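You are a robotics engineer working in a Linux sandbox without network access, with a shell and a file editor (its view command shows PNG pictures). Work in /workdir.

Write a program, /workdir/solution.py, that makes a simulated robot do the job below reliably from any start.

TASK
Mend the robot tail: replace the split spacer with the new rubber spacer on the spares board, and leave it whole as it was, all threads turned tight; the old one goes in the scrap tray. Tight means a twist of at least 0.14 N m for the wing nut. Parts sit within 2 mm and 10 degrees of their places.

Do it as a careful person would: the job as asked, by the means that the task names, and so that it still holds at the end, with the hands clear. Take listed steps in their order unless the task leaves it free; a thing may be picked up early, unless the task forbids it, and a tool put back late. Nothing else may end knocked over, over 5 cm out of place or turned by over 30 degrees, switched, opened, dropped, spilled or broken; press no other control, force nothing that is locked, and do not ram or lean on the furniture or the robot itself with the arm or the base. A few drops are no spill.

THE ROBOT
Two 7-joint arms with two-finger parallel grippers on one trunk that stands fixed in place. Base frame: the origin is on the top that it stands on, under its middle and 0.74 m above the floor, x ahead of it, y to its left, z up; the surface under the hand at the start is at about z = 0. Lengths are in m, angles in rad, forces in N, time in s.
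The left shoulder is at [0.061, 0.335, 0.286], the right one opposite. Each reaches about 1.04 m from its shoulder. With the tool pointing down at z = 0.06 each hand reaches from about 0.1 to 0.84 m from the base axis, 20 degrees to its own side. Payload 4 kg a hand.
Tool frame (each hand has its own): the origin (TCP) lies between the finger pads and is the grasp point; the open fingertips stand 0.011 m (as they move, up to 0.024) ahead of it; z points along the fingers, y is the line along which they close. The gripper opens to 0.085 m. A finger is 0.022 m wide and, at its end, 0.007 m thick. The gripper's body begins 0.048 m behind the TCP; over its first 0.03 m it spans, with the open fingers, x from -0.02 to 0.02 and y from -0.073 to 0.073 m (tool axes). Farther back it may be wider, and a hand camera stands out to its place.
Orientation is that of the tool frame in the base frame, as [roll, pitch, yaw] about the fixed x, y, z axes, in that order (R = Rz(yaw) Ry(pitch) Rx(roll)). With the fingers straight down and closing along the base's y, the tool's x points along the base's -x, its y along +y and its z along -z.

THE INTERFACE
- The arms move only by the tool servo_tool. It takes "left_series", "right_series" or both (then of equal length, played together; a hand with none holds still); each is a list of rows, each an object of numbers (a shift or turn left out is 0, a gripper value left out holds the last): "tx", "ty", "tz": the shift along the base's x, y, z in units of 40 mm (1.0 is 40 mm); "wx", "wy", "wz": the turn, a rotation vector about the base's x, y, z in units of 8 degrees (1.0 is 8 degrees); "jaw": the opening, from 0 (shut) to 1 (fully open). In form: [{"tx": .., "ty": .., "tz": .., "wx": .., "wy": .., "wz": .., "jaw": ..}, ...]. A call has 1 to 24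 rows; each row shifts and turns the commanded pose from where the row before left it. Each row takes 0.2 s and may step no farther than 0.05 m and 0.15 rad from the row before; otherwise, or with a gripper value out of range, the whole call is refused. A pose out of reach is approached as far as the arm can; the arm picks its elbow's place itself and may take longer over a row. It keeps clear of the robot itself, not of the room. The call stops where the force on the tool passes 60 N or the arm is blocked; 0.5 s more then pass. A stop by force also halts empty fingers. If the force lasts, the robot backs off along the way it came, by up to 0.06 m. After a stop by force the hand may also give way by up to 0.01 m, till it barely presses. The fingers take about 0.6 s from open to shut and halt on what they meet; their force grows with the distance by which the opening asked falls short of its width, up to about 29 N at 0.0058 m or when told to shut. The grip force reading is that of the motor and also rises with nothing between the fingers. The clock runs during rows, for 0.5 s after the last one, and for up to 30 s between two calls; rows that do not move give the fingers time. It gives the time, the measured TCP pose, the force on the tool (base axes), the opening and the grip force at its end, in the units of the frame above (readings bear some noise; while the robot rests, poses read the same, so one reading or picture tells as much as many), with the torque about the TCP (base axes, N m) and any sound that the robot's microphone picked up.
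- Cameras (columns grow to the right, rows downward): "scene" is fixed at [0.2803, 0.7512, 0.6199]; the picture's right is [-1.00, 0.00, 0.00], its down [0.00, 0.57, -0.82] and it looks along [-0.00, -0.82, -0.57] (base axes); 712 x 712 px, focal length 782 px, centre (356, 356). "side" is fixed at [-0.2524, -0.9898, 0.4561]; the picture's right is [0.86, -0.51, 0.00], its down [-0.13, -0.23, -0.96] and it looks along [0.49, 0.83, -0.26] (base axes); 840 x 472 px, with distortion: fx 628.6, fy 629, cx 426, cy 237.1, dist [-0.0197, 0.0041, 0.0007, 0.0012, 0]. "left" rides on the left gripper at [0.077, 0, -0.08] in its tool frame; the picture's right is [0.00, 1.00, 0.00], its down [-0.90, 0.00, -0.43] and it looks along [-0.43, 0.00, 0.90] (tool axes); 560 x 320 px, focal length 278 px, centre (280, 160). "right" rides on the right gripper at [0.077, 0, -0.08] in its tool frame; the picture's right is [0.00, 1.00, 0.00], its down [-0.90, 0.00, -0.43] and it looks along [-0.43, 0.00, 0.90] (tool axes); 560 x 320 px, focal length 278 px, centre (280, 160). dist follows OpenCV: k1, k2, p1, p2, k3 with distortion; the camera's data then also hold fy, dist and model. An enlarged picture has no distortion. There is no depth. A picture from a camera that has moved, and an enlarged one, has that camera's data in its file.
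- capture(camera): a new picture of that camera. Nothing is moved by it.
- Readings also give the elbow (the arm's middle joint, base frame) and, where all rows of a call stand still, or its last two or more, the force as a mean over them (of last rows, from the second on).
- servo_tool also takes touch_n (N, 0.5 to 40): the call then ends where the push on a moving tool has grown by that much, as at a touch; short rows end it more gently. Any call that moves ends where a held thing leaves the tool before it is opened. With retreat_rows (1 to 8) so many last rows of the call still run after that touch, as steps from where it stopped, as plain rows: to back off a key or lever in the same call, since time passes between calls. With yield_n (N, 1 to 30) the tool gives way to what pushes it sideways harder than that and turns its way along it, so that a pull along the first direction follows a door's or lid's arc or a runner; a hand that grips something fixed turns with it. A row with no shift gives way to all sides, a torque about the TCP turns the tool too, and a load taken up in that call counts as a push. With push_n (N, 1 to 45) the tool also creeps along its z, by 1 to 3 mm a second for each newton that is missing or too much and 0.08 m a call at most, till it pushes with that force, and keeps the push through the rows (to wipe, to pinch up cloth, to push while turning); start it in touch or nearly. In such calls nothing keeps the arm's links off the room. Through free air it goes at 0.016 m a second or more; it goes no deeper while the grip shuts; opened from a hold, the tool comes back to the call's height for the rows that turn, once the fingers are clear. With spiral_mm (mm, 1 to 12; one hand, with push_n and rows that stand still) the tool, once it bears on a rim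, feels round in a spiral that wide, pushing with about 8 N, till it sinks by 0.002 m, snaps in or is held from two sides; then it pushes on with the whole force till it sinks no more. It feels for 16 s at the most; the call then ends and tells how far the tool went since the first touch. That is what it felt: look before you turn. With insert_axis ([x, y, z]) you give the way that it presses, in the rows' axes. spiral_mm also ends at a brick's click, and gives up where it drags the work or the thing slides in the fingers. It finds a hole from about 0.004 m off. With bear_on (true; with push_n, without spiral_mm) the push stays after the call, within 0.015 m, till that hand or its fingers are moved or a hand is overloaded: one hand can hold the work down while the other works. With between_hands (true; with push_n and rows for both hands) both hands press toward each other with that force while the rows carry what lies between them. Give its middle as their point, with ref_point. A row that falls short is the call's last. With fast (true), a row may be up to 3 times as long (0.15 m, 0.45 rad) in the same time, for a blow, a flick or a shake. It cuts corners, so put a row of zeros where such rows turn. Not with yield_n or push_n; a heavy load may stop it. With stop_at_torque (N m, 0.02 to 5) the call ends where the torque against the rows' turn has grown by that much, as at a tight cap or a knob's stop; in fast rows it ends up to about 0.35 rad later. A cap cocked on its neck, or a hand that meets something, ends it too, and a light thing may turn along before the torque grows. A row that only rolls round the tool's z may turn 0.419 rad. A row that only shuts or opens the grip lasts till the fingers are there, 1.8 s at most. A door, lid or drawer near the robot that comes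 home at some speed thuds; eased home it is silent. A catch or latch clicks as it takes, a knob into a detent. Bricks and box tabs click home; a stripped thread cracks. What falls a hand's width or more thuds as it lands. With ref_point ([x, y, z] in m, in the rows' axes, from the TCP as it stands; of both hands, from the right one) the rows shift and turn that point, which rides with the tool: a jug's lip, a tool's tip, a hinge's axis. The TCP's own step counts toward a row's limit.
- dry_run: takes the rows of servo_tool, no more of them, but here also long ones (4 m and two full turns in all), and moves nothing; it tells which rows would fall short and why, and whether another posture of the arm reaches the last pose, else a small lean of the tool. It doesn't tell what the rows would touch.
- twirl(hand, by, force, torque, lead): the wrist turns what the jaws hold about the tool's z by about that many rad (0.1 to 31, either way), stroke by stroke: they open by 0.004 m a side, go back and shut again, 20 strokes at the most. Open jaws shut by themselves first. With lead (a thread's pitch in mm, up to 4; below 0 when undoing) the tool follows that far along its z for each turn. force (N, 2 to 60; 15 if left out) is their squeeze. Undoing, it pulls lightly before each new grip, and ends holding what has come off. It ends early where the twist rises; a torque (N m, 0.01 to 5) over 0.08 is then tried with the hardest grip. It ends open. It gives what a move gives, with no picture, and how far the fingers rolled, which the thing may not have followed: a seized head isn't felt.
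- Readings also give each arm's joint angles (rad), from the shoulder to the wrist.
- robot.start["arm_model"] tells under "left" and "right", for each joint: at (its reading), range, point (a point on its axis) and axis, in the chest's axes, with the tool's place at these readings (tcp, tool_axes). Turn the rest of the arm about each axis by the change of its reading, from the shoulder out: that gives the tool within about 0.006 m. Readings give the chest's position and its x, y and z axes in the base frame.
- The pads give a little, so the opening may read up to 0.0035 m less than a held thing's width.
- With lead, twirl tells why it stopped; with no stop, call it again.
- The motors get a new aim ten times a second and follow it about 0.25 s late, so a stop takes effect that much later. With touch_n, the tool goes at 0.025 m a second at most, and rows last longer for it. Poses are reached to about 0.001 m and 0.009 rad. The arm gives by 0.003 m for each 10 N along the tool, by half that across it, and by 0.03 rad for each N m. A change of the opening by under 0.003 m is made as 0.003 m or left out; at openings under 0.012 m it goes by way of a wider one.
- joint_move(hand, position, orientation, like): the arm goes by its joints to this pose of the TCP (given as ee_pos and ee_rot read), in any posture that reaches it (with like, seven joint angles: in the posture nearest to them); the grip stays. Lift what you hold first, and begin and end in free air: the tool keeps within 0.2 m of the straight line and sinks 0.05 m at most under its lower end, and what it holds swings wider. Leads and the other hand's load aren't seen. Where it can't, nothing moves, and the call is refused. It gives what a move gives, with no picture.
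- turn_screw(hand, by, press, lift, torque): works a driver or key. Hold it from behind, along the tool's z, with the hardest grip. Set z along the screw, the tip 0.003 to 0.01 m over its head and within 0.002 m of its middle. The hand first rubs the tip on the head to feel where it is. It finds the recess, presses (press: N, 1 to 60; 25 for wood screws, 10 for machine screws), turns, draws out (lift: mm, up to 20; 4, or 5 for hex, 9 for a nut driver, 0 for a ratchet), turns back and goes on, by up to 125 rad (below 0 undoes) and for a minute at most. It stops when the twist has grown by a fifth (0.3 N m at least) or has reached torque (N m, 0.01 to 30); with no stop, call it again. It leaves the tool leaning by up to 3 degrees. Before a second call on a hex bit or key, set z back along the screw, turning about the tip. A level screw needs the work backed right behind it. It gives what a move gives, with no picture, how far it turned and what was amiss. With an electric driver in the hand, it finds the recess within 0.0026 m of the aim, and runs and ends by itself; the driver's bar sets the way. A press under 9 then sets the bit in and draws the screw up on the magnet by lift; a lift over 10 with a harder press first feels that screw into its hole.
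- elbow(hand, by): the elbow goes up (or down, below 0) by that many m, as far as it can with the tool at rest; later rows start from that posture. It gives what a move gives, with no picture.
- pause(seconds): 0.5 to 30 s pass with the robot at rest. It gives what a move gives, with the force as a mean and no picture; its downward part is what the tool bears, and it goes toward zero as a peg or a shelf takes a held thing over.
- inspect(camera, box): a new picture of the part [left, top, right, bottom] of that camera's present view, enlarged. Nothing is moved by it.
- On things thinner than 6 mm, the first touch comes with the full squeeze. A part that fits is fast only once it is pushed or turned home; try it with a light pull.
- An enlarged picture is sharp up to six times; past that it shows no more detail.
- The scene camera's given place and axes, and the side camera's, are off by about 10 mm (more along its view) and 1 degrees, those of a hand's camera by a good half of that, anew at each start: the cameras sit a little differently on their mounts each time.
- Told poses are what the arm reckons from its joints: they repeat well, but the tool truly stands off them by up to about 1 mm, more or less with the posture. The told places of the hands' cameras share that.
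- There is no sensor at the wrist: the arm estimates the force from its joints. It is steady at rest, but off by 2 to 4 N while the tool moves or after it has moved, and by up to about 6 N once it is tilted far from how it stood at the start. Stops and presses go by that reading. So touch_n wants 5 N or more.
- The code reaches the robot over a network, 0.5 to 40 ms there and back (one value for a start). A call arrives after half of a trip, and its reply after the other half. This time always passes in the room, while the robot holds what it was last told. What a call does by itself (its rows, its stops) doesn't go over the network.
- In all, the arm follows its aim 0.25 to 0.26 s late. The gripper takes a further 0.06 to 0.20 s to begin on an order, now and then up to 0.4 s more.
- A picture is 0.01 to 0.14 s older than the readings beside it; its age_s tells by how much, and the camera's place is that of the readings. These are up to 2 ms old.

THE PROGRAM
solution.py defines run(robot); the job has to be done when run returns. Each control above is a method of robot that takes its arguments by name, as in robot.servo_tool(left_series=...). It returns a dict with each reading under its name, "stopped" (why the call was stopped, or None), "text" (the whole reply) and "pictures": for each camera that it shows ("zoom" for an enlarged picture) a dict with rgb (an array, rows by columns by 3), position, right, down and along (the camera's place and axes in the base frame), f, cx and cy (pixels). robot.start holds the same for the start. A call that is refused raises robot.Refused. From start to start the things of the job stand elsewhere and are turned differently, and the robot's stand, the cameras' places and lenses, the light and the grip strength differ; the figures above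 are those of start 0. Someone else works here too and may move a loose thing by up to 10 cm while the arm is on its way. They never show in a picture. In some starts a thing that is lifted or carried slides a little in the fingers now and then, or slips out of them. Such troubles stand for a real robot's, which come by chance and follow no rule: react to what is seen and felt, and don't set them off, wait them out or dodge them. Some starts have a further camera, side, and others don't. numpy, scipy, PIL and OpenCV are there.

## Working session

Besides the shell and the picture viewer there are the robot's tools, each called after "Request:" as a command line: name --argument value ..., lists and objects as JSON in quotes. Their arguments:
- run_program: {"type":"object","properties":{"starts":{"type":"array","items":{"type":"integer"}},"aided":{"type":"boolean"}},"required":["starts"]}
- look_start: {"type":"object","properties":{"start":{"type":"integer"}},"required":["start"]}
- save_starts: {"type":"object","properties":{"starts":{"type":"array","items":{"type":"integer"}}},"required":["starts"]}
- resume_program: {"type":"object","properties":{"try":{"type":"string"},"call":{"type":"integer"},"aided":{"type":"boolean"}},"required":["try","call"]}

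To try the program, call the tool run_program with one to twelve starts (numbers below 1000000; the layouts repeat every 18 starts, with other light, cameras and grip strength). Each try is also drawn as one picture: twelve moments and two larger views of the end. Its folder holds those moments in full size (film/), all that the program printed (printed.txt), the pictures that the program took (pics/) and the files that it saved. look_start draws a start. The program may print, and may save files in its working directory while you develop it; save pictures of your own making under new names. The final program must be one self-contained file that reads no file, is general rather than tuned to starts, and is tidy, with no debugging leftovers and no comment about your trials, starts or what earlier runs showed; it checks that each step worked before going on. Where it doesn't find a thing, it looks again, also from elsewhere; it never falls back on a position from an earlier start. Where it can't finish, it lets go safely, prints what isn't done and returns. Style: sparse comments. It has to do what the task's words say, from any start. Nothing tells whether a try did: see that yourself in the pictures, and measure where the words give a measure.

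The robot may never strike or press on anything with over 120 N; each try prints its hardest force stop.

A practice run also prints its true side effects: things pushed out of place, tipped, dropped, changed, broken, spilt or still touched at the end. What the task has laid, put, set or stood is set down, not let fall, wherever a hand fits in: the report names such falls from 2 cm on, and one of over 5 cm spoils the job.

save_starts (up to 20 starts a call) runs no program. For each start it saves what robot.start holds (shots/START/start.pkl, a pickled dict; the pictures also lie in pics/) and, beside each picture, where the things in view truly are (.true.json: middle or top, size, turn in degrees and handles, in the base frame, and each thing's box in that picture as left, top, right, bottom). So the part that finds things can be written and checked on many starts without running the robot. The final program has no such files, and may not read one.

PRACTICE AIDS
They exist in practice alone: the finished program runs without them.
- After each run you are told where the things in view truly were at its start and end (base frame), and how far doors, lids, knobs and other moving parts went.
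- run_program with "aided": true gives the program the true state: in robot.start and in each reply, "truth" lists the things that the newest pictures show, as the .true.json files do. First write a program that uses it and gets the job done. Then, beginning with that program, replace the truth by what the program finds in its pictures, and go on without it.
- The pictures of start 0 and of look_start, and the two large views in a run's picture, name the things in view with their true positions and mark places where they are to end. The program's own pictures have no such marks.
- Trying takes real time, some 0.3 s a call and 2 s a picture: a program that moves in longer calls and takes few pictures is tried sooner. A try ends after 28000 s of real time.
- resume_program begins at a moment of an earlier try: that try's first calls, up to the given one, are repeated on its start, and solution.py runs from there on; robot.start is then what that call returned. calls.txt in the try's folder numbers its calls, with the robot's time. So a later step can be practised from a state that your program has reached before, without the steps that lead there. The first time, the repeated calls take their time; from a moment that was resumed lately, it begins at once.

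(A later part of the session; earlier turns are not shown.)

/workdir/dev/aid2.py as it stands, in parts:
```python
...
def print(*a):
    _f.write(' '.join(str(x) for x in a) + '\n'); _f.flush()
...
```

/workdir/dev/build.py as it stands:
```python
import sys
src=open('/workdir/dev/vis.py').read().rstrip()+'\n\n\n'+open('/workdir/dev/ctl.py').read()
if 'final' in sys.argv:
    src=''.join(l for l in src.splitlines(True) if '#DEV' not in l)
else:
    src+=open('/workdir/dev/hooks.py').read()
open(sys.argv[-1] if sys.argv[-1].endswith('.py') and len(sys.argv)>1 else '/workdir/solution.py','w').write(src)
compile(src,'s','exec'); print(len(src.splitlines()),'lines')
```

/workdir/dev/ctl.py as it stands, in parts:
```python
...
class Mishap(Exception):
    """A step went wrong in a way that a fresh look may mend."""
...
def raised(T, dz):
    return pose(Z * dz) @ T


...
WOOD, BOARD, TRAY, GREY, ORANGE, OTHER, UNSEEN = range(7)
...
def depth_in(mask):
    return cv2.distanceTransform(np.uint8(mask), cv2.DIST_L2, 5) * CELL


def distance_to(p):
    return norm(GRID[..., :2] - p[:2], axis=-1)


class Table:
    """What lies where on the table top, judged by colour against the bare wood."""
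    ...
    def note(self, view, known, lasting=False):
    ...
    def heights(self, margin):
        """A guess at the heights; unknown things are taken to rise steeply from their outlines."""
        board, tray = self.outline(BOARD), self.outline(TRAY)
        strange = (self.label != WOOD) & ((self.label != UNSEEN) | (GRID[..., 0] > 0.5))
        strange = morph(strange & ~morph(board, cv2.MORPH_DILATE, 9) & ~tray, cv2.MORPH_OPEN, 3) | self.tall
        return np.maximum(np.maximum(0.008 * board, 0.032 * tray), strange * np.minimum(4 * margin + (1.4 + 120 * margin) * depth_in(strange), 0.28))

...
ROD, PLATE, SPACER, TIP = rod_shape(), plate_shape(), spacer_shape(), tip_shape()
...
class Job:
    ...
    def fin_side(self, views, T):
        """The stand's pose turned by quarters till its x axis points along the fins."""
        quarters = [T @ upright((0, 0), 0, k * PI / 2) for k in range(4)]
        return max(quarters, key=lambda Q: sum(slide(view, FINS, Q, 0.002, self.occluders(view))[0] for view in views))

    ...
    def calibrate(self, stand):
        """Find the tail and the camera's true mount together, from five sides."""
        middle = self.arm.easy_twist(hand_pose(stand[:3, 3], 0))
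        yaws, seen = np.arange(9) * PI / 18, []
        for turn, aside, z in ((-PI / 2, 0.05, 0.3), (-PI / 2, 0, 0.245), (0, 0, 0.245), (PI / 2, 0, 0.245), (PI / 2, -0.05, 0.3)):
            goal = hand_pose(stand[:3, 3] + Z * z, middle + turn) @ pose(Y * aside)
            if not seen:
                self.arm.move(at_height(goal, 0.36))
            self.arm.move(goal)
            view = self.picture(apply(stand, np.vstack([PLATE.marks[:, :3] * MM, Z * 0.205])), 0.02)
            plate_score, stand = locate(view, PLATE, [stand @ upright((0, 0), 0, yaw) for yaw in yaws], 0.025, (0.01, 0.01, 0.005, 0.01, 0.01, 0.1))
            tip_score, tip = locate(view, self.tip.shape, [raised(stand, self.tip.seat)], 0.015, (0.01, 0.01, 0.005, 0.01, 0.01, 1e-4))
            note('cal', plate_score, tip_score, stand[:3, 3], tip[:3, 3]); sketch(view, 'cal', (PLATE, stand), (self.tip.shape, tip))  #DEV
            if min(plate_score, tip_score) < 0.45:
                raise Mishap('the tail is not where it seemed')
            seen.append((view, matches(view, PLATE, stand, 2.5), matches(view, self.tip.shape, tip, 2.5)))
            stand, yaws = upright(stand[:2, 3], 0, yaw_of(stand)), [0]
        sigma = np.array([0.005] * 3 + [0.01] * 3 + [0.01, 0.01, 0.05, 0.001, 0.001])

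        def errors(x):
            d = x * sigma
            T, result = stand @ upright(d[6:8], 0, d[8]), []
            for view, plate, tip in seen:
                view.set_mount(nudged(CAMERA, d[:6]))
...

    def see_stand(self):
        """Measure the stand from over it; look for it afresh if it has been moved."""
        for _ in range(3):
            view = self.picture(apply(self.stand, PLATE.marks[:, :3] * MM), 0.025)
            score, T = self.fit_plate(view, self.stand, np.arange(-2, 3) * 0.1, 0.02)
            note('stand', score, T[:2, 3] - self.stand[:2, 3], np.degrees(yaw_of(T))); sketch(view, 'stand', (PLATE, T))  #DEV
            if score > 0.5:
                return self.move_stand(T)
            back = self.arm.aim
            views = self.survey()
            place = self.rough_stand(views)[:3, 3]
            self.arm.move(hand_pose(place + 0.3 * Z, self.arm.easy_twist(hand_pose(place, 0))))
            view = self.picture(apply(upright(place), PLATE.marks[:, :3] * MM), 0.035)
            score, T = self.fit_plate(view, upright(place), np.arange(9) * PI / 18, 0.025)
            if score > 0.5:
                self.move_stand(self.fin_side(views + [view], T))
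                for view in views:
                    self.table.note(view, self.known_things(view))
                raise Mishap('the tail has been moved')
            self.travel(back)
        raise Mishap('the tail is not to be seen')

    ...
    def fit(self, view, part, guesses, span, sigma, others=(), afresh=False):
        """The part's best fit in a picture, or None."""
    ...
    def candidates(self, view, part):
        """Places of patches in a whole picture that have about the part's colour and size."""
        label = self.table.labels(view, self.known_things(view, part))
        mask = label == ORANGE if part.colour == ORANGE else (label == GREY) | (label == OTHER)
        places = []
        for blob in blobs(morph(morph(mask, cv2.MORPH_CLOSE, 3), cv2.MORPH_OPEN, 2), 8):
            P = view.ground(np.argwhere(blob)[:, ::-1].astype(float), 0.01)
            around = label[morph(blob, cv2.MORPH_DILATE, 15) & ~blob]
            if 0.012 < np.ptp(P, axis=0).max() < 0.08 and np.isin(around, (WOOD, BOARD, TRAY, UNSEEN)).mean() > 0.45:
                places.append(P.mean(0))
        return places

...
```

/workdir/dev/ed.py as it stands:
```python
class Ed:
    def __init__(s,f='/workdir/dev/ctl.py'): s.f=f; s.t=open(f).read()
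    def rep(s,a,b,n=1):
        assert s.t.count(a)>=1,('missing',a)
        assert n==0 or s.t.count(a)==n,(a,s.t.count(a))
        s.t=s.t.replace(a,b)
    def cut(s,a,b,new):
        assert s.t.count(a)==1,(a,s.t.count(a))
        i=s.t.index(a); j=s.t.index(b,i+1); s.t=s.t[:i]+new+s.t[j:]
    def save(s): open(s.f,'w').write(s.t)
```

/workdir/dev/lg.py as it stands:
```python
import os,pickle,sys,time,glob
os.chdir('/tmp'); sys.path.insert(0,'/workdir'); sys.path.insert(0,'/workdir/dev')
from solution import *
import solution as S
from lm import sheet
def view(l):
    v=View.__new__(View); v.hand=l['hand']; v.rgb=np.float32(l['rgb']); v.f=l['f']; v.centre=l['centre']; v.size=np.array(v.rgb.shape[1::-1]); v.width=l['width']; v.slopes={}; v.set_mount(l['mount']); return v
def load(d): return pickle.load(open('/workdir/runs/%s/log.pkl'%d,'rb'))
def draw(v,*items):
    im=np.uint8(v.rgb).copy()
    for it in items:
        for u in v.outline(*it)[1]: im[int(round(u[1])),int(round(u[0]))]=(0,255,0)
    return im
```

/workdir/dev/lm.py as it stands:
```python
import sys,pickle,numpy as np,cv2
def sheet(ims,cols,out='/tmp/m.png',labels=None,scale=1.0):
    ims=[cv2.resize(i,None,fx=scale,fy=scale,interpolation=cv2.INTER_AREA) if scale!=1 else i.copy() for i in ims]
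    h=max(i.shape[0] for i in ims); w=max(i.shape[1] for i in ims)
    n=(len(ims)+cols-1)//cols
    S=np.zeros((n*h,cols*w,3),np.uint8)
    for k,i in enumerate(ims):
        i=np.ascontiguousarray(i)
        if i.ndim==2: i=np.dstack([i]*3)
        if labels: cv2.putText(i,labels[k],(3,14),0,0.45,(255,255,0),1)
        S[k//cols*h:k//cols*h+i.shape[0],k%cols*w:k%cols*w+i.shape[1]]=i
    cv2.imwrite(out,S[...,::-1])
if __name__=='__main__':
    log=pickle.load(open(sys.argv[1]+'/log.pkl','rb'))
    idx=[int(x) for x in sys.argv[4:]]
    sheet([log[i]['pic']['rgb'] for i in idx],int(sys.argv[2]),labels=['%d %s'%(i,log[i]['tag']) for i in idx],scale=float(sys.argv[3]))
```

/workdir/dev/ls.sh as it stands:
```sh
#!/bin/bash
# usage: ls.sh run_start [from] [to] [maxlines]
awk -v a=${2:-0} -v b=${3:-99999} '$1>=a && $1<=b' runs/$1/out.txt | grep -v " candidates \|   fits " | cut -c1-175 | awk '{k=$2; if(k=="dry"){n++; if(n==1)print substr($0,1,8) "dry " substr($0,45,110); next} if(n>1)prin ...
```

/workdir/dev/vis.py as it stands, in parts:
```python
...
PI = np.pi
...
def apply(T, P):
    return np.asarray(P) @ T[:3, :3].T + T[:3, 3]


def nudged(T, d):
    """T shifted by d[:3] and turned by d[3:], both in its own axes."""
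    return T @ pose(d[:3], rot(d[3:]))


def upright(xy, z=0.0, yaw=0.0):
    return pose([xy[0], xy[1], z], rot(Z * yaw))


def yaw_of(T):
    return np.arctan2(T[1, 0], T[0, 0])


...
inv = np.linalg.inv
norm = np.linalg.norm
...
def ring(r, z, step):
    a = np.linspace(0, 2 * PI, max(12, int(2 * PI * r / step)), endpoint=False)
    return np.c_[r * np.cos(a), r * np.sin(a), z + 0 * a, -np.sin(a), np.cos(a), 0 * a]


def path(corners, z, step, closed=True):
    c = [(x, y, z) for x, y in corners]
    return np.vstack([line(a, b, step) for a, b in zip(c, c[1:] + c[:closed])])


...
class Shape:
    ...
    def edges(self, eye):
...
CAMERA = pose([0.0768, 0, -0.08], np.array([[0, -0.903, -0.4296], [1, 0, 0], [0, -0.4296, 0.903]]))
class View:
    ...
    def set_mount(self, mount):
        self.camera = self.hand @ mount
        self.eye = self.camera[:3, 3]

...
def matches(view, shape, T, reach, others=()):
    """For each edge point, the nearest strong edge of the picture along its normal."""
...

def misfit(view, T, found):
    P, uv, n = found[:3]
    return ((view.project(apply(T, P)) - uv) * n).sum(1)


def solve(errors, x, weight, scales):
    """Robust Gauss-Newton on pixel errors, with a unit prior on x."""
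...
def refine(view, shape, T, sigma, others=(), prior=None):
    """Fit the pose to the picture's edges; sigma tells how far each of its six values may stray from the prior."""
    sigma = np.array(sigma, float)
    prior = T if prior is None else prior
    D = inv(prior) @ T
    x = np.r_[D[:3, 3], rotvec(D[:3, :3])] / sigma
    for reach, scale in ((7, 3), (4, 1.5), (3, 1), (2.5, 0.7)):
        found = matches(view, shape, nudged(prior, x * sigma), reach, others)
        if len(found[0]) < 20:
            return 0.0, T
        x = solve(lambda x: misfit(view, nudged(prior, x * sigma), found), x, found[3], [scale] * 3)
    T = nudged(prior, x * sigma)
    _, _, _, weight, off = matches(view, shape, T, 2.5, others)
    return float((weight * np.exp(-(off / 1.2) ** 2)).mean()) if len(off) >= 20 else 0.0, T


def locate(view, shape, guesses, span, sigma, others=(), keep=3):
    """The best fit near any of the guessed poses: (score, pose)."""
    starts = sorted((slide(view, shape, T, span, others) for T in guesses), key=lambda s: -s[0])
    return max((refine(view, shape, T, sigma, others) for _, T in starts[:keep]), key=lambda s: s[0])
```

View /tmp/m.png

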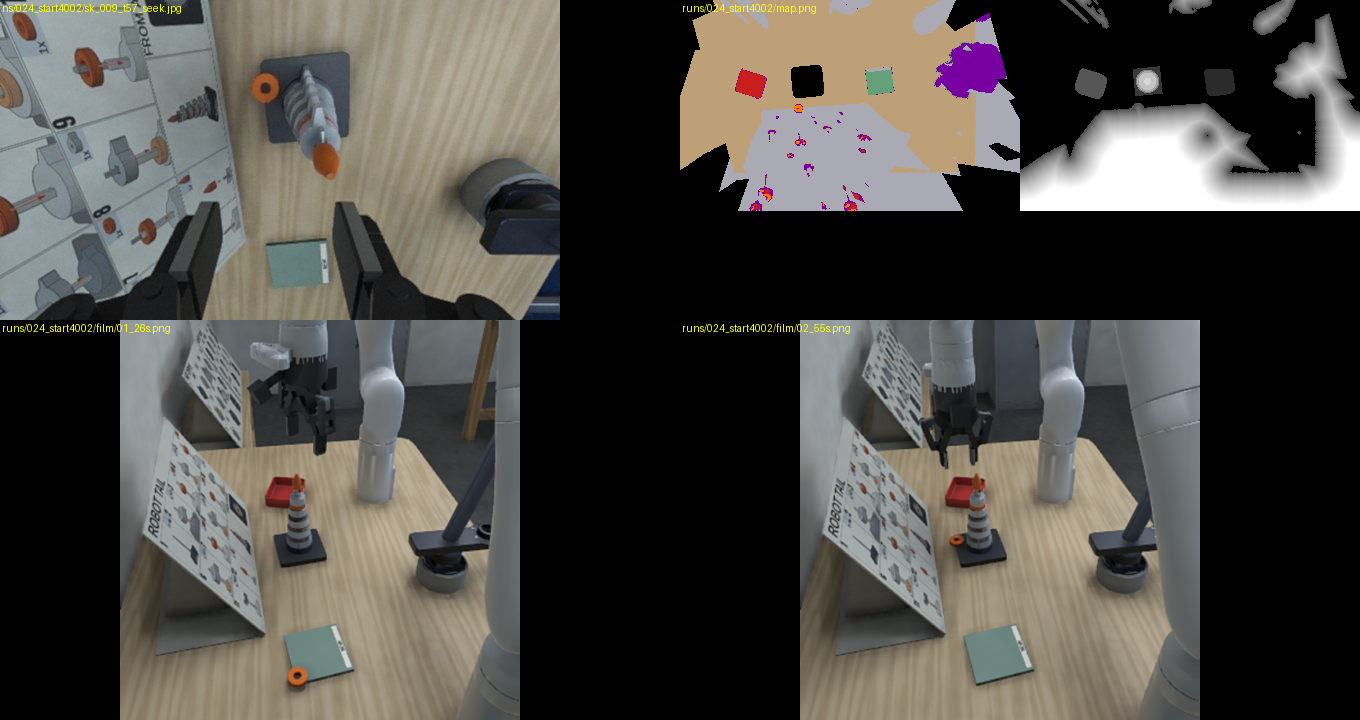

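```bash
cd /workdir && bash dev/ls.sh 024_start2007 310 460 40 | grep -v "stands out"; echo ...; bash dev/ls.sh 024_start2007 789 950 40| grep -v "stands out"; echo; bash dev/ls.sh 024_start2008 782 940 40| grep -v "stands out"
```

```text
  313 === DROP wing nut r 0.025 pitch 0 [([-0.065, 0.095, 0.006], 127)]
  317 stand 0.832 [-0.0002,0.0006] -105.7
  317 fit wing nut False 0.1091 0 [0.4033,-0.009,0.1602] [1.1102,0.7208] -59.67 err [66.4,-93.9,161.3] yaw 9.0 tilt 127
  325 fit wing nut True 0.4979 0 [0.3376,0.0806,0.0105] [-8.6881,45.1556] -169 err [-0.5,1.2,0.3] yaw 9.0 tilt 127
  325 === bring wing nut lay_aside
  335 fit wing nut True 0.3619 0 [0.3377,0.08,0.0102] [-9.5576,47.7986] -169.8 err [-0.5,0.9,0.4] yaw 9.0 tilt 127
  344 gripped wing nut 0.0339 43.1 [-0.0006,-0.0,-0.0008] [0.6,2.0,1.7]
  355 fit wing nut True 0.589 0 [0.2954,0.0754,0.0474] [26.4168,24.2113] 135.7 err [2.7,2.4,-6.1] yaw -46.0 tilt 34
  355 hold wing nut [-0.0048,-0.0,0.0046] [9.9412,-1.5046,2.3253]
  360 set down wing nut 0.0153 [-1.3,0.8,1.1]
  360 MISHAP Mishap('something is under the wing nut') 
  375 fit wing nut True 0.4896 0 [0.3269,0.1446,0.0641] [49.3976,-11.5278] 75.26 err [-1.0,1.1,0.8] yaw -104.0 tilt 117
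  375 hold wing nut [0.0041,0.0,-0.0053] [-4.0096,1.7117,0.305]
  379 set down wing nut 0.0003 [0.0,-0.9,0.8]
  382 fit wing nut True 0.4076 0 [0.3231,0.1453,0.0103] [46.0476,-12.5066] 72.7 err [-1.2,0.7,0.4] yaw -105.0 tilt 127
  384 fit wing nut True 0.3216 0 [0.3244,0.1452,0.0104] [45.3617,-11.2344] 74.71 err [-0.0,0.8,0.3] yaw -105.0 tilt 127
  392 gripped wing nut 0.0339 44.1 [0.0,0.0004,0.0] [0.2,0.0,0.7]
  403 fit wing nut True 0.543 0 [0.2943,0.0749,0.05] [18.5752,18.6633] 139.1 err [0.7,0.2,-1.7] yaw -43.0 tilt 28
  403 hold wing nut [-0.0018,0.0001,0.0018] [1.81,0.0112,0.7879]
  408 set down wing nut 0.0007 [-0.4,0.2,-1.8]
  411 fit wing nut False 0.2074 0 [0.2859,0.0653,0.0079] [14.8845,17.4544] 136.9 err [-2.3,-1.6,6.4] yaw -45.0 tilt 0
  421 fit wing nut True 0.6316 0 [0.2892,0.0698,-0.0012] [1.1321,0.9606] 135.4 err [-0.6,0.9,-2.1] yaw -45.0 tilt 0
  431 fit wing nut True 0.5776 0 [0.2904,0.0701,0.0002] [0.3742,-0.1064] 135.8 err [0.4,1.1,-0.7] yaw -45.0 tilt 0
  439 gripped wing nut 0.0339 43.8 [-0.0,-0.0002,-0.0002] [-0.1,1.5,0.3]
  448 fit wing nut True 0.5983 0 [0.2684,-0.0232,0.0494] [-0.2675,0.0326] 149.5 err [0.4,0.8,-0.5] yaw -31.0 tilt 1
  448 hold wing nut [-0.0001,0.0,0.0] [0.0286,0.1374,-0.124]
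  452 set down wing nut 0.0003 [-0.7,2.4,0.7]
  454 fit wing nut True 0.5769 0 [0.2672,-0.0244,0.0004] [0.6511,0.0146] 150.1 err [0.2,0.6,-0.5] yaw -30.0 tilt 0
  454 === RECOVERED
  456 fit wing nut True 0.5716 0 [0.2674,-0.0245,0.0006] [0.5476,0.4977] 149.9 err [0.5,0.6,-0.3] yaw -30.0 tilt 0
...
  789 === DROP wing nut r 0.035 pitch 1.2 [([-0.008, 0.143, 0.007], 90)]
  799 fit wing nut True 0.5057 0 [0.3885,0.1287,0.0071] [39.0685,41.8995] 137.2 err [-0.7,0.9,-0.0] yaw 137.0 tilt 90
  799 === bring wing nut lay_aside
  809 fit wing nut True 0.4659 0 [0.3882,0.128,0.0069] [39.7815,41.2155] 135.7 err [-0.9,0.1,0.1] yaw 137.0 tilt 90
  817 gripped wing nut 0.0224 44.2 [0.0005,0.0025,-0.0071] [0.0,1.2,14.3]
  817 MISHAP Mishap('the fingers missed the wing nut') 
  832 fit wing nut True 0.4692 0 [0.3908,0.1263,0.007] [38.6763,42.2723] 137.5 err [-0.4,0.6,-0.1] yaw 137.0 tilt 90
  838 fit wing nut True 0.4259 0 [0.3906,0.1264,0.0069] [38.5597,42.3787] 137.7 err [-0.6,0.7,-0.0] yaw 137.0 tilt 90
  846 gripped wing nut 0.0132 43.6 [-0.0007,0.0008,-0.0019] [0.1,-0.3,2.6]
  846 MISHAP Mishap('the fingers missed the wing nut') 
  860 fit wing nut True 0.4354 0 [0.3843,0.1325,0.007] [38.4476,42.4758] 137.8 err [-0.9,0.8,-0.0] yaw 137.0 tilt 90
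  867 fit wing nut True 0.4055 0 [0.3843,0.1323,0.0069] [38.4266,42.4995] 137.9 err [-0.9,0.6,-0.1] yaw 137.0 tilt 90
  875 gripped wing nut 0.0339 43.7 [-0.0003,0.0005,0.0004] [0.1,1.8,1.2]
  884 fit wing nut True 0.6603 0 [0.3066,0.0848,0.0522] [12.0672,20.6559] 163.3 err [0.0,-0.6,-0.3] yaw 164.0 tilt 25
  884 hold wing nut [-0.0002,-0.0001,-0.0002] [-0.1013,-0.1202,6.0854]
  889 set down wing nut 0.0002 [0.0,0.5,-2.5]
  892 fit wing nut False 0.3448 0 [0.3032,0.0788,-0.0003] [12.0997,22.0685] 159.8 err [-0.3,-1.5,-2.0] yaw 158.0 tilt 0
  902 fit wing nut True 0.4643 0 [0.3045,0.0838,-0.0011] [0.1168,0.8775] 149.1 err [-0.4,0.9,-2.0] yaw 158.0 tilt 0
  912 fit wing nut True 0.4841 0 [0.3053,0.0848,-0.0002] [-0.8932,-0.5915] 149 err [0.2,1.7,-1.1] yaw 158.0 tilt 0
  920 gripped wing nut 0.0339 43.9 [-0.0005,0.0001,0.0002] [-0.7,0.2,-0.1]
  929 fit wing nut True 0.4939 0 [0.272,-0.0475,0.0498] [0.0324,-0.3633] 150.8 err [0.0,1.5,-1.1] yaw 159.0 tilt 1
  929 hold wing nut [-0.0005,0.0,-0.0] [-0.1554,-0.1068,0.7344]
  934 set down wing nut -0.0006 [-0.2,1.3,1.5]
  936 fit wing nut False 0.2859 0 [0.2718,-0.0489,0.0009] [-0.3317,-3.9669] 150.5 err [-0.3,0.6,-0.1] yaw 158.0 tilt 0
  943 fit wing nut True 0.4895 0 [0.2716,-0.0496,0.0023] [1.6629,0.9162] 164.2 err [-0.1,0.5,1.4] yaw 158.0 tilt 0
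  943 === RECOVERED
  947 END

  782 === DROP wing nut r 0.012 pitch 1.2 [([-0.025, 0.096, 0.006], 127)]
  791 fit wing nut True 0.6102 0 [0.3283,0.0492,0.0108] [38.2141,22.5068] 119.3 err [0.1,0.0,0.3] yaw 119.0 tilt 127
  791 === bring wing nut lay_aside
  801 fit wing nut True 0.3 0 [0.33,0.0496,0.0121] [38.8236,22.9681] 115.4 err [1.8,0.4,1.7] yaw 119.0 tilt 127
  812 gripped wing nut 0.0229 41 [0.0004,0.0005,-0.0011] [0.9,-3.3,1.0]
  812 MISHAP Mishap('the fingers missed the wing nut') 
  826 fit wing nut True 0.5634 0 [0.3224,0.0515,0.0105] [37.5352,26.3425] 123.8 err [0.1,-0.3,0.3] yaw 124.0 tilt 127
  834 fit wing nut True 0.3383 0 [0.3239,0.0525,0.0119] [37.265,26.1929] 120 err [1.5,0.8,1.6] yaw 124.0 tilt 127
  842 gripped wing nut 0.0229 40.9 [-0.0004,0.0006,-0.0006] [-0.1,-2.2,1.1]
  842 MISHAP Mishap('the fingers missed the wing nut') 
  858 fit wing nut True 0.5765 0 [0.317,0.0542,0.0111] [33.4358,30.1293] 129.6 err [0.2,-0.0,0.7] yaw 130.0 tilt 127
  867 fit wing nut True 0.3313 0 [0.3177,0.055,0.0116] [33.5405,30.0941] 128 err [0.9,0.7,1.2] yaw 130.0 tilt 127
  876 gripped wing nut 0.0341 41 [0.0002,-0.0001,0.0003] [-0.1,-2.3,-0.3]
  887 fit wing nut True 0.5443 0 [0.2421,0.0265,0.0513] [25.0493,13.7504] 123.2 err [0.2,0.2,-1.5] yaw 119.0 tilt 30
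  887 hold wing nut [-0.0013,-0.0002,0.002] [-0.2761,-0.4836,-0.0172]
  891 set down wing nut 0.0003 [-3.4,0.6,1.8]
  894 fit wing nut False 0.199 0 [0.2322,0.0214,0.0055] [24.6132,13.4471] 125.4 err [-3.7,-1.9,3.7] yaw 118.0 tilt 0
  904 fit wing nut True 0.7361 0 [0.2385,0.0247,-0.0005] [1.5039,-0.3957] 118.3 err [-0.3,-0.4,-1.4] yaw 118.0 tilt 0
  910 fit wing nut True 0.7877 0 [0.238,0.0245,-0.0007] [1.9689,0.1753] 118.4 err [-0.7,-0.4,-1.6] yaw 118.0 tilt 0
  918 gripped wing nut 0.0341 40.6 [-0.0001,0.0001,-0.0001] [-0.9,-1.0,0.6]
  927 fit wing nut True 0.7066 0 [0.3272,0.088,0.0483] [1.9679,-0.3365] 105.2 err [-0.5,-0.1,-1.6] yaw 105.0 tilt 1
  927 hold wing nut [-0.0003,-0.0002,0.0013] [1.3614,-0.6365,-0.0511]
  932 set down wing nut -0.0007 [-0.5,-1.0,0.8]
  934 fit wing nut True 0.7992 0 [0.3285,0.0874,-0.0001] [1.4936,0.0507] 105.3 err [-0.3,0.4,-1.0] yaw 105.0 tilt 0
  934 === RECOVERED
  938 END
```

```bash
cd /workdir && cat > /tmp/e5.py <<'EOF'
import sys; sys.path.insert(0,'/workdir/dev')
from ed import Ed
e=Ed()
e.cut("            seen.append((view, matches(view, PLATE","    def see_stand(self):",'''            views.append(view)
            found += [matches(view, PLATE, stand, 2.5), matches(view, self.tip.shape, tip, 2.5)]
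            stand, yaws = upright(stand[:2, 3], 0, yaw_of(stand)), [0]
        self.mount, stand = self.fit_mount(views, found, stand)
        self.stand = self.fin_side(views, stand)

    def fit_mount(self, views, found, stand):
        """The mount and the stand's pose that agree best with the edges of the plate and the tip in all these views."""
        sigma = np.array([0.005] * 3 + [0.01] * 3 + [0.01, 0.01, 0.05, 0.001, 0.001])

        def sights(x):
            d = x * sigma
            T = stand @ upright(d[6:8], 0, d[8])
            for view in views:
                view.set_mount(nudged(CAMERA, d[:6]))
                yield view, PLATE, T @ upright(d[9:])
                yield view, self.tip.shape, raised(T, self.tip.seat)

        def errors(x):
            return np.concatenate([misfit(view, T, edges) for (view, _, T), edges in zip(sights(x), found)])

        x = np.zeros(11)
        for scales in ((100, 30, 10, 5, 3, 2, 2), (2, 2), (2, 2)):
            x = solve(errors, x, 0.3 * np.concatenate([edges[3] for edges in found]), scales)
            found = [matches(view, shape, T, 4) for view, shape, T in sights(x)]
        note('mount', x * sigma * 1000, np.array([agreement(edges, 2.5) for edges in found]))  #DEV
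        if min(agreement(edges, 2.5) for edges in found) < 0.35:
            raise Mishap('the tail moved while it was measured')
        d = x * sigma
        return nudged(CAMERA, d[:6]), stand @ upright(d[6:8], 0, d[8])

''')
e.rep("yaws, seen = np.arange(9) * PI / 18, []","yaws, views, found = np.arange(9) * PI / 18, [], []")
e.rep("if not seen:","if not views:")
e.rep("depth_in(strange), 0.28))","depth_in(strange), 0.6))")
e.rep("            if 0.012 < np.ptp(P, axis=0).max() < 0.08 and np.isin(around, (WOOD, BOARD, TRAY, UNSEEN)).mean() > 0.45:\n",
"""            in_the_open = distance_to(P.mean(0))[~self.table.tall].min() < 0.025 and np.isin(around, (WOOD, BOARD, TRAY, UNSEEN)).mean() > 0.45
            if 0.012 < np.ptp(P, axis=0).max() < 0.08 and in_the_open:
""")
e.save()
e=Ed('/workdir/dev/vis.py')
e.rep('''    _, _, _, weight, off = matches(view, shape, T, 2.5, others)
    return float((weight * np.exp(-(off / 1.2) ** 2)).mean()) if len(off) >= 20 else 0.0, T
''','''    return agreement(matches(view, shape, T, 2.5, others), 1.2), T
''')
e.rep('''def misfit(view, T, found):''','''def agreement(found, within):
    """The share of the edge points that have a strong edge within about so many pixels."""
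    weight, off = found[3:]
    return float((weight * np.exp(-(off / within) ** 2)).mean()) if len(off) >= 20 else 0.0


def misfit(view, T, found):''')
e.save()
EOF
python3 /tmp/e5.py && python3 dev/build.py && cat > dev/t24.py <<'EOF'
from lg import *
np.set_printoptions(precision=2,suppress=True,linewidth=170)
class R:
    start=pickle.load(open('/workdir/shots/0/start.pkl','rb')); Refused=KeyError
j=Job(R); S.note=lambda *a: last.append(a)
res=[]
for d in sorted(glob.glob('/workdir/runs/02[0234]_*')):
    A=pickle.load(open(d+'/log.pkl','rb')); L=[l for l in A if l['tag']=='cal']
    old=[l for l in A if l['tag']=='seek'][0]
    for k in range(0,len(L)-4,5):
        V=[view(l) for l in L[k:k+5]]; F=[]
        for v,l in zip(V,L[k:k+5]): F+=[matches(v,PLATE,l['items'][0],2.5),matches(v,TIP,l['items'][1],2.5)]
        st=L[k+4]['items'][0]; last=[]
        try: m,T=j.fit_mount(V,F,upright(st[:2,3],0,yaw_of(st)))
        except Mishap: print(d,'FAIL',last[0][2]); continue
        tr=[t for t in L[k+4]['truth'] if t['name']=='tail tip'][0]['centre']
        # judge both mounts by the later fits of parts lying on the table
        errs=[]
        for l in [l for l in A if l['tag'] in('new spacer','tip')][:4]:
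            sh=TIP if l['tag']=='tip' else SPACER; row=[]
            for mm in (old['mount'],m):
                v=view(l); v.set_mount(mm); sc,P=locate(v,sh,[l['items'][0]],0.004,(0.005,0.005,0.002,0.05,0.05,2e-4)); c=apply(P,sh.middle)
                ts=[t['centre'] for t in l['truth'] if t['name'] in('tail tip','rubber spacer') and 'centre' in t]
                row.append(min(norm((c-t)[:2]) for t in ts)*1000 if sc>0.5 and ts else np.nan)
            errs.append(row)
        e=np.nanmean(errs,0); res.append(np.r_[e,last[0][2].min()])
        if last[0][2].min()<0.6 or abs(e[0]-e[1])>0.2: print(d[-13:],k,'old/new',e,'min agree %.2f'%last[0][2].min(),'mount change mm',1000*(inv(old['mount'])@m)[:3,3])
print(len(res),np.nanmean(res,0),np.nanmax(res,0),np.nanmin(res,0))
EOF
timeout 570 python3 dev/t24.py
```

```text
1686 lines
024_start1007 0 old/new [0.88 0.59] min agree 0.68 mount change mm [-0.12 -0.5  -1.54]
47 [0.81 0.81 0.79] [1.43 1.44 0.84] [0.37 0.37 0.61]
```

```bash
cd /workdir && cat > dev/t25.py <<'EOF'
from lg import *
class R:
    start=pickle.load(open('/workdir/shots/0/start.pkl','rb')); Refused=KeyError
j=Job(R); P={p.name:p for p in j.parts}
S.note=lambda *a: last.append(a); S.sketch=lambda *a: None
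ims=[]
for d in sorted(glob.glob('/workdir/runs/02[34]_start[12]00*')):
    L=pickle.load(open(d+'/log.pkl','rb')); n=0
    j.table=Table([view(l) for l in L if l['tag']=='seek'][:1])
    for a,l in zip(L,L[1:]):
        if a['tag']!='stand' or l['tag'] not in('tip','wing nut'): continue
        p=P[l['tag']]; v=view(l); j.stand=l['stand']; last=[]
        t=[t['centre'] for t in l['truth'] or [] if t['name'] in (p.name,'tail '+p.name) and 'centre' in t]
        there=bool(t) and t[0][2]>0.1; n+=1
        if n>4: break
        yaws=np.arange(0,p.period,PI/8) if p.period else [0]
        G=[j.stand@upright(xy,z-0.0025,yaw) for xy in ring(0.012,0,1) for z in {j.nut.seat,p.seat} for yaw in yaws]
        T=j.fit(v,p,G,0.004,(0.003,0.003,0.002,0.05,0.05,0.2),[(ROD,j.stand)])
        print(d[-13:],int(l['t']),p.name,'there' if there else '-',T is not None,'%.2f'%last[0][3],'%.2f'%last[0][4],(last[0][5]-j.stand[:3,3]).round(3),(np.array(t[0])-j.stand[:3,3]).round(3) if there else '')
        if there and T is not None and len(ims)<4 and n<9: ims.append(draw(v,(p.shape,T,[(ROD,j.stand)])))
cv2.imwrite('/tmp/m.png',np.hstack(ims[:3])[...,::-1])
EOF
timeout 570 python3 dev/t25.py; bash dev/ls.sh 024_start2006 734 800 20 | grep -v "stands out"
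```

```text
023_start1005 89 tip - False 0.28 0.00 [ 0.01  -0.     0.146] 
023_start1005 308 tip - False 0.26 0.01 [ 0.008 -0.012  0.147] 
023_start1006 88 tip - False 0.38 0.00 [ 0.008 -0.005  0.146] 
023_start2005 309 wing nut - False 0.18 0.00 [-0.001  0.017  0.147] 
023_start2005 625 wing nut - False 0.14 0.00 [0.009 0.003 0.147] 
023_start2006 308 wing nut - False 0.17 0.00 [0.005 0.007 0.147] 
023_start2006 723 wing nut there True 0.58 0.01 [ 0.007 -0.01   0.148] [ 0.007 -0.01   0.155]
023_start2007 323 wing nut - False 0.15 0.00 [-0.007 -0.001  0.147] 
024_start1005 88 tip - False 0.28 0.00 [ 0.009 -0.     0.147] 
024_start1005 180 tip - False 0.26 0.00 [0.006 0.006 0.148] 
024_start1006 87 tip - False 0.35 0.02 [ 0.01  -0.011  0.148] 
024_start1006 218 tip - False 0.31 0.00 [ 0.009 -0.011  0.165] 
024_start1007 202 tip - False 0.30 0.00 [0.007 0.003 0.145] 
024_start1007 626 tip there True 0.84 0.89 [-0.003  0.012  0.164] [-0.002  0.013  0.181]
024_start1007 721 tip there True 0.82 0.87 [-0.003  0.012  0.164] [-0.002  0.012  0.181]
024_start2005 312 wing nut - False 0.18 0.00 [-0.004  0.017  0.147] 
024_start2005 690 wing nut - False 0.15 0.00 [0.009 0.003 0.147] 
024_start2006 317 wing nut - False 0.18 0.00 [0.006 0.007 0.147] 
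024_start2006 737 wing nut there True 0.59 0.01 [ 0.008 -0.01   0.148] [ 0.008 -0.01   0.155]
024_start2007 317 wing nut - False 0.14 0.10 [ 0.013 -0.006  0.147] 
024_start2007 548 wing nut - False 0.15 0.05 [ 0.014 -0.002  0.147] 
024_start2008 297 wing nut - False 0.18 0.00 [-0.009 -0.001  0.146] 
024_start2008 560 wing nut - False 0.16 0.00 [-0.007 -0.005  0.147] 
024_start2009 323 wing nut there True 0.64 0.00 [-0.012 -0.001  0.148] [-0.012 -0.002  0.155]
  734 === DROP wing nut r 0.012 pitch 0 [([0.008, -0.01, 0.155], 0)]
  737 stand 0.7164 [-0.0001,0.0001] -113
  737 fit wing nut False 0.1266 0 [0.2137,-0.1391,0.1612] [0.003,0.0152] -46.15 err [-7.3,10.9,13.3] yaw -112.0 tilt 0
  744 fit wing nut False 0.2541 0 [0.3385,-0.1775,0.0122] [-48.1248,29.4494] -119 err [111.5,-23.9,-144.0] yaw -112.0 tilt 0
  750 fit wing nut False 0.2258 0 [0.3364,0.2464,0.0007] [-3.3451,-6.3644] 76.84 err [115.0,395.7,-147.2] yaw -112.0 tilt 0
  757   dry  3 (row 3: the arm would meet the other arm; short by 0.023 m and 0.0 rad; no clear posture reaches the last p
   ... 20 dry
  762 fit wing nut True 0.4634 0 [0.0443,-0.2971,0.0073] [-25.944,51.0156] -153.7 err [-179.9,-140.8,-148.0] yaw -112.0 tilt 0
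  762 === bring wing nut lay_aside
  762   dry  2, 3 (row 2: the arm would meet the other arm; short by 0.026 m and 0.105 rad; no clear posture reaches the l
   ... 50 dry
  762 MISHAP NoRoom('no clear pose is in reach') 
  777 fit wing nut False 0.2124 0 [0.3297,-0.2585,0.0154] [-23.7262,-41.0776] -34.73 err [105.8,-113.6,-143.6] yaw -112.0 tilt 0
  782 fit wing nut True 0.5343 0 [0.3755,-0.2635,0.0119] [51.684,-23.7509] 64.76 err [161.0,-116.5,-144.0] yaw -112.0 tilt 0
  787 fit wing nut False 0.2265 0 [0.3983,-0.2596,0.0144] [-40.1673,24.6745] -119.8 err [172.3,-106.5,-144.7] yaw -112.0 tilt 0
  791 fit wing nut False 0.2589 0 [0.3642,-0.171,0.0118] [27.913,49.6391] 152.2 err [146.7,-14.8,-144.0] yaw -112.0 tilt 0
  796 fit wing nut False 0.0201 0 [0.3311,0.0428,0.0142] [0.1835,-0.077] 89.36 err [110.1,192.8,-147.9] yaw -112.0 tilt 0
```

```bash
cd /workdir; ls; wc -l dev/vis.py dev/ctl.py dev/hooks.py solution.py; cat dev/build.py
```

```text
dev
pics
runs
shots
solution.py
start0
   324 dev/vis.py
  1264 dev/ctl.py
    96 dev/hooks.py
  1686 solution.py
  3370 total
import sys
src=open('/workdir/dev/vis.py').read().rstrip()+'\n\n\n'+open('/workdir/dev/ctl.py').read()
if 'final' in sys.argv:
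    src=''.join(l for l in src.splitlines(True) if '#DEV' not in l)
else:
    src+=open('/workdir/dev/hooks.py').read()
open(sys.argv[-1] if sys.argv[-1].endswith('.py') and len(sys.argv)>1 else '/workdir/solution.py','w').write(src)
compile(src,'s','exec'); print(len(src.splitlines()),'lines')
```

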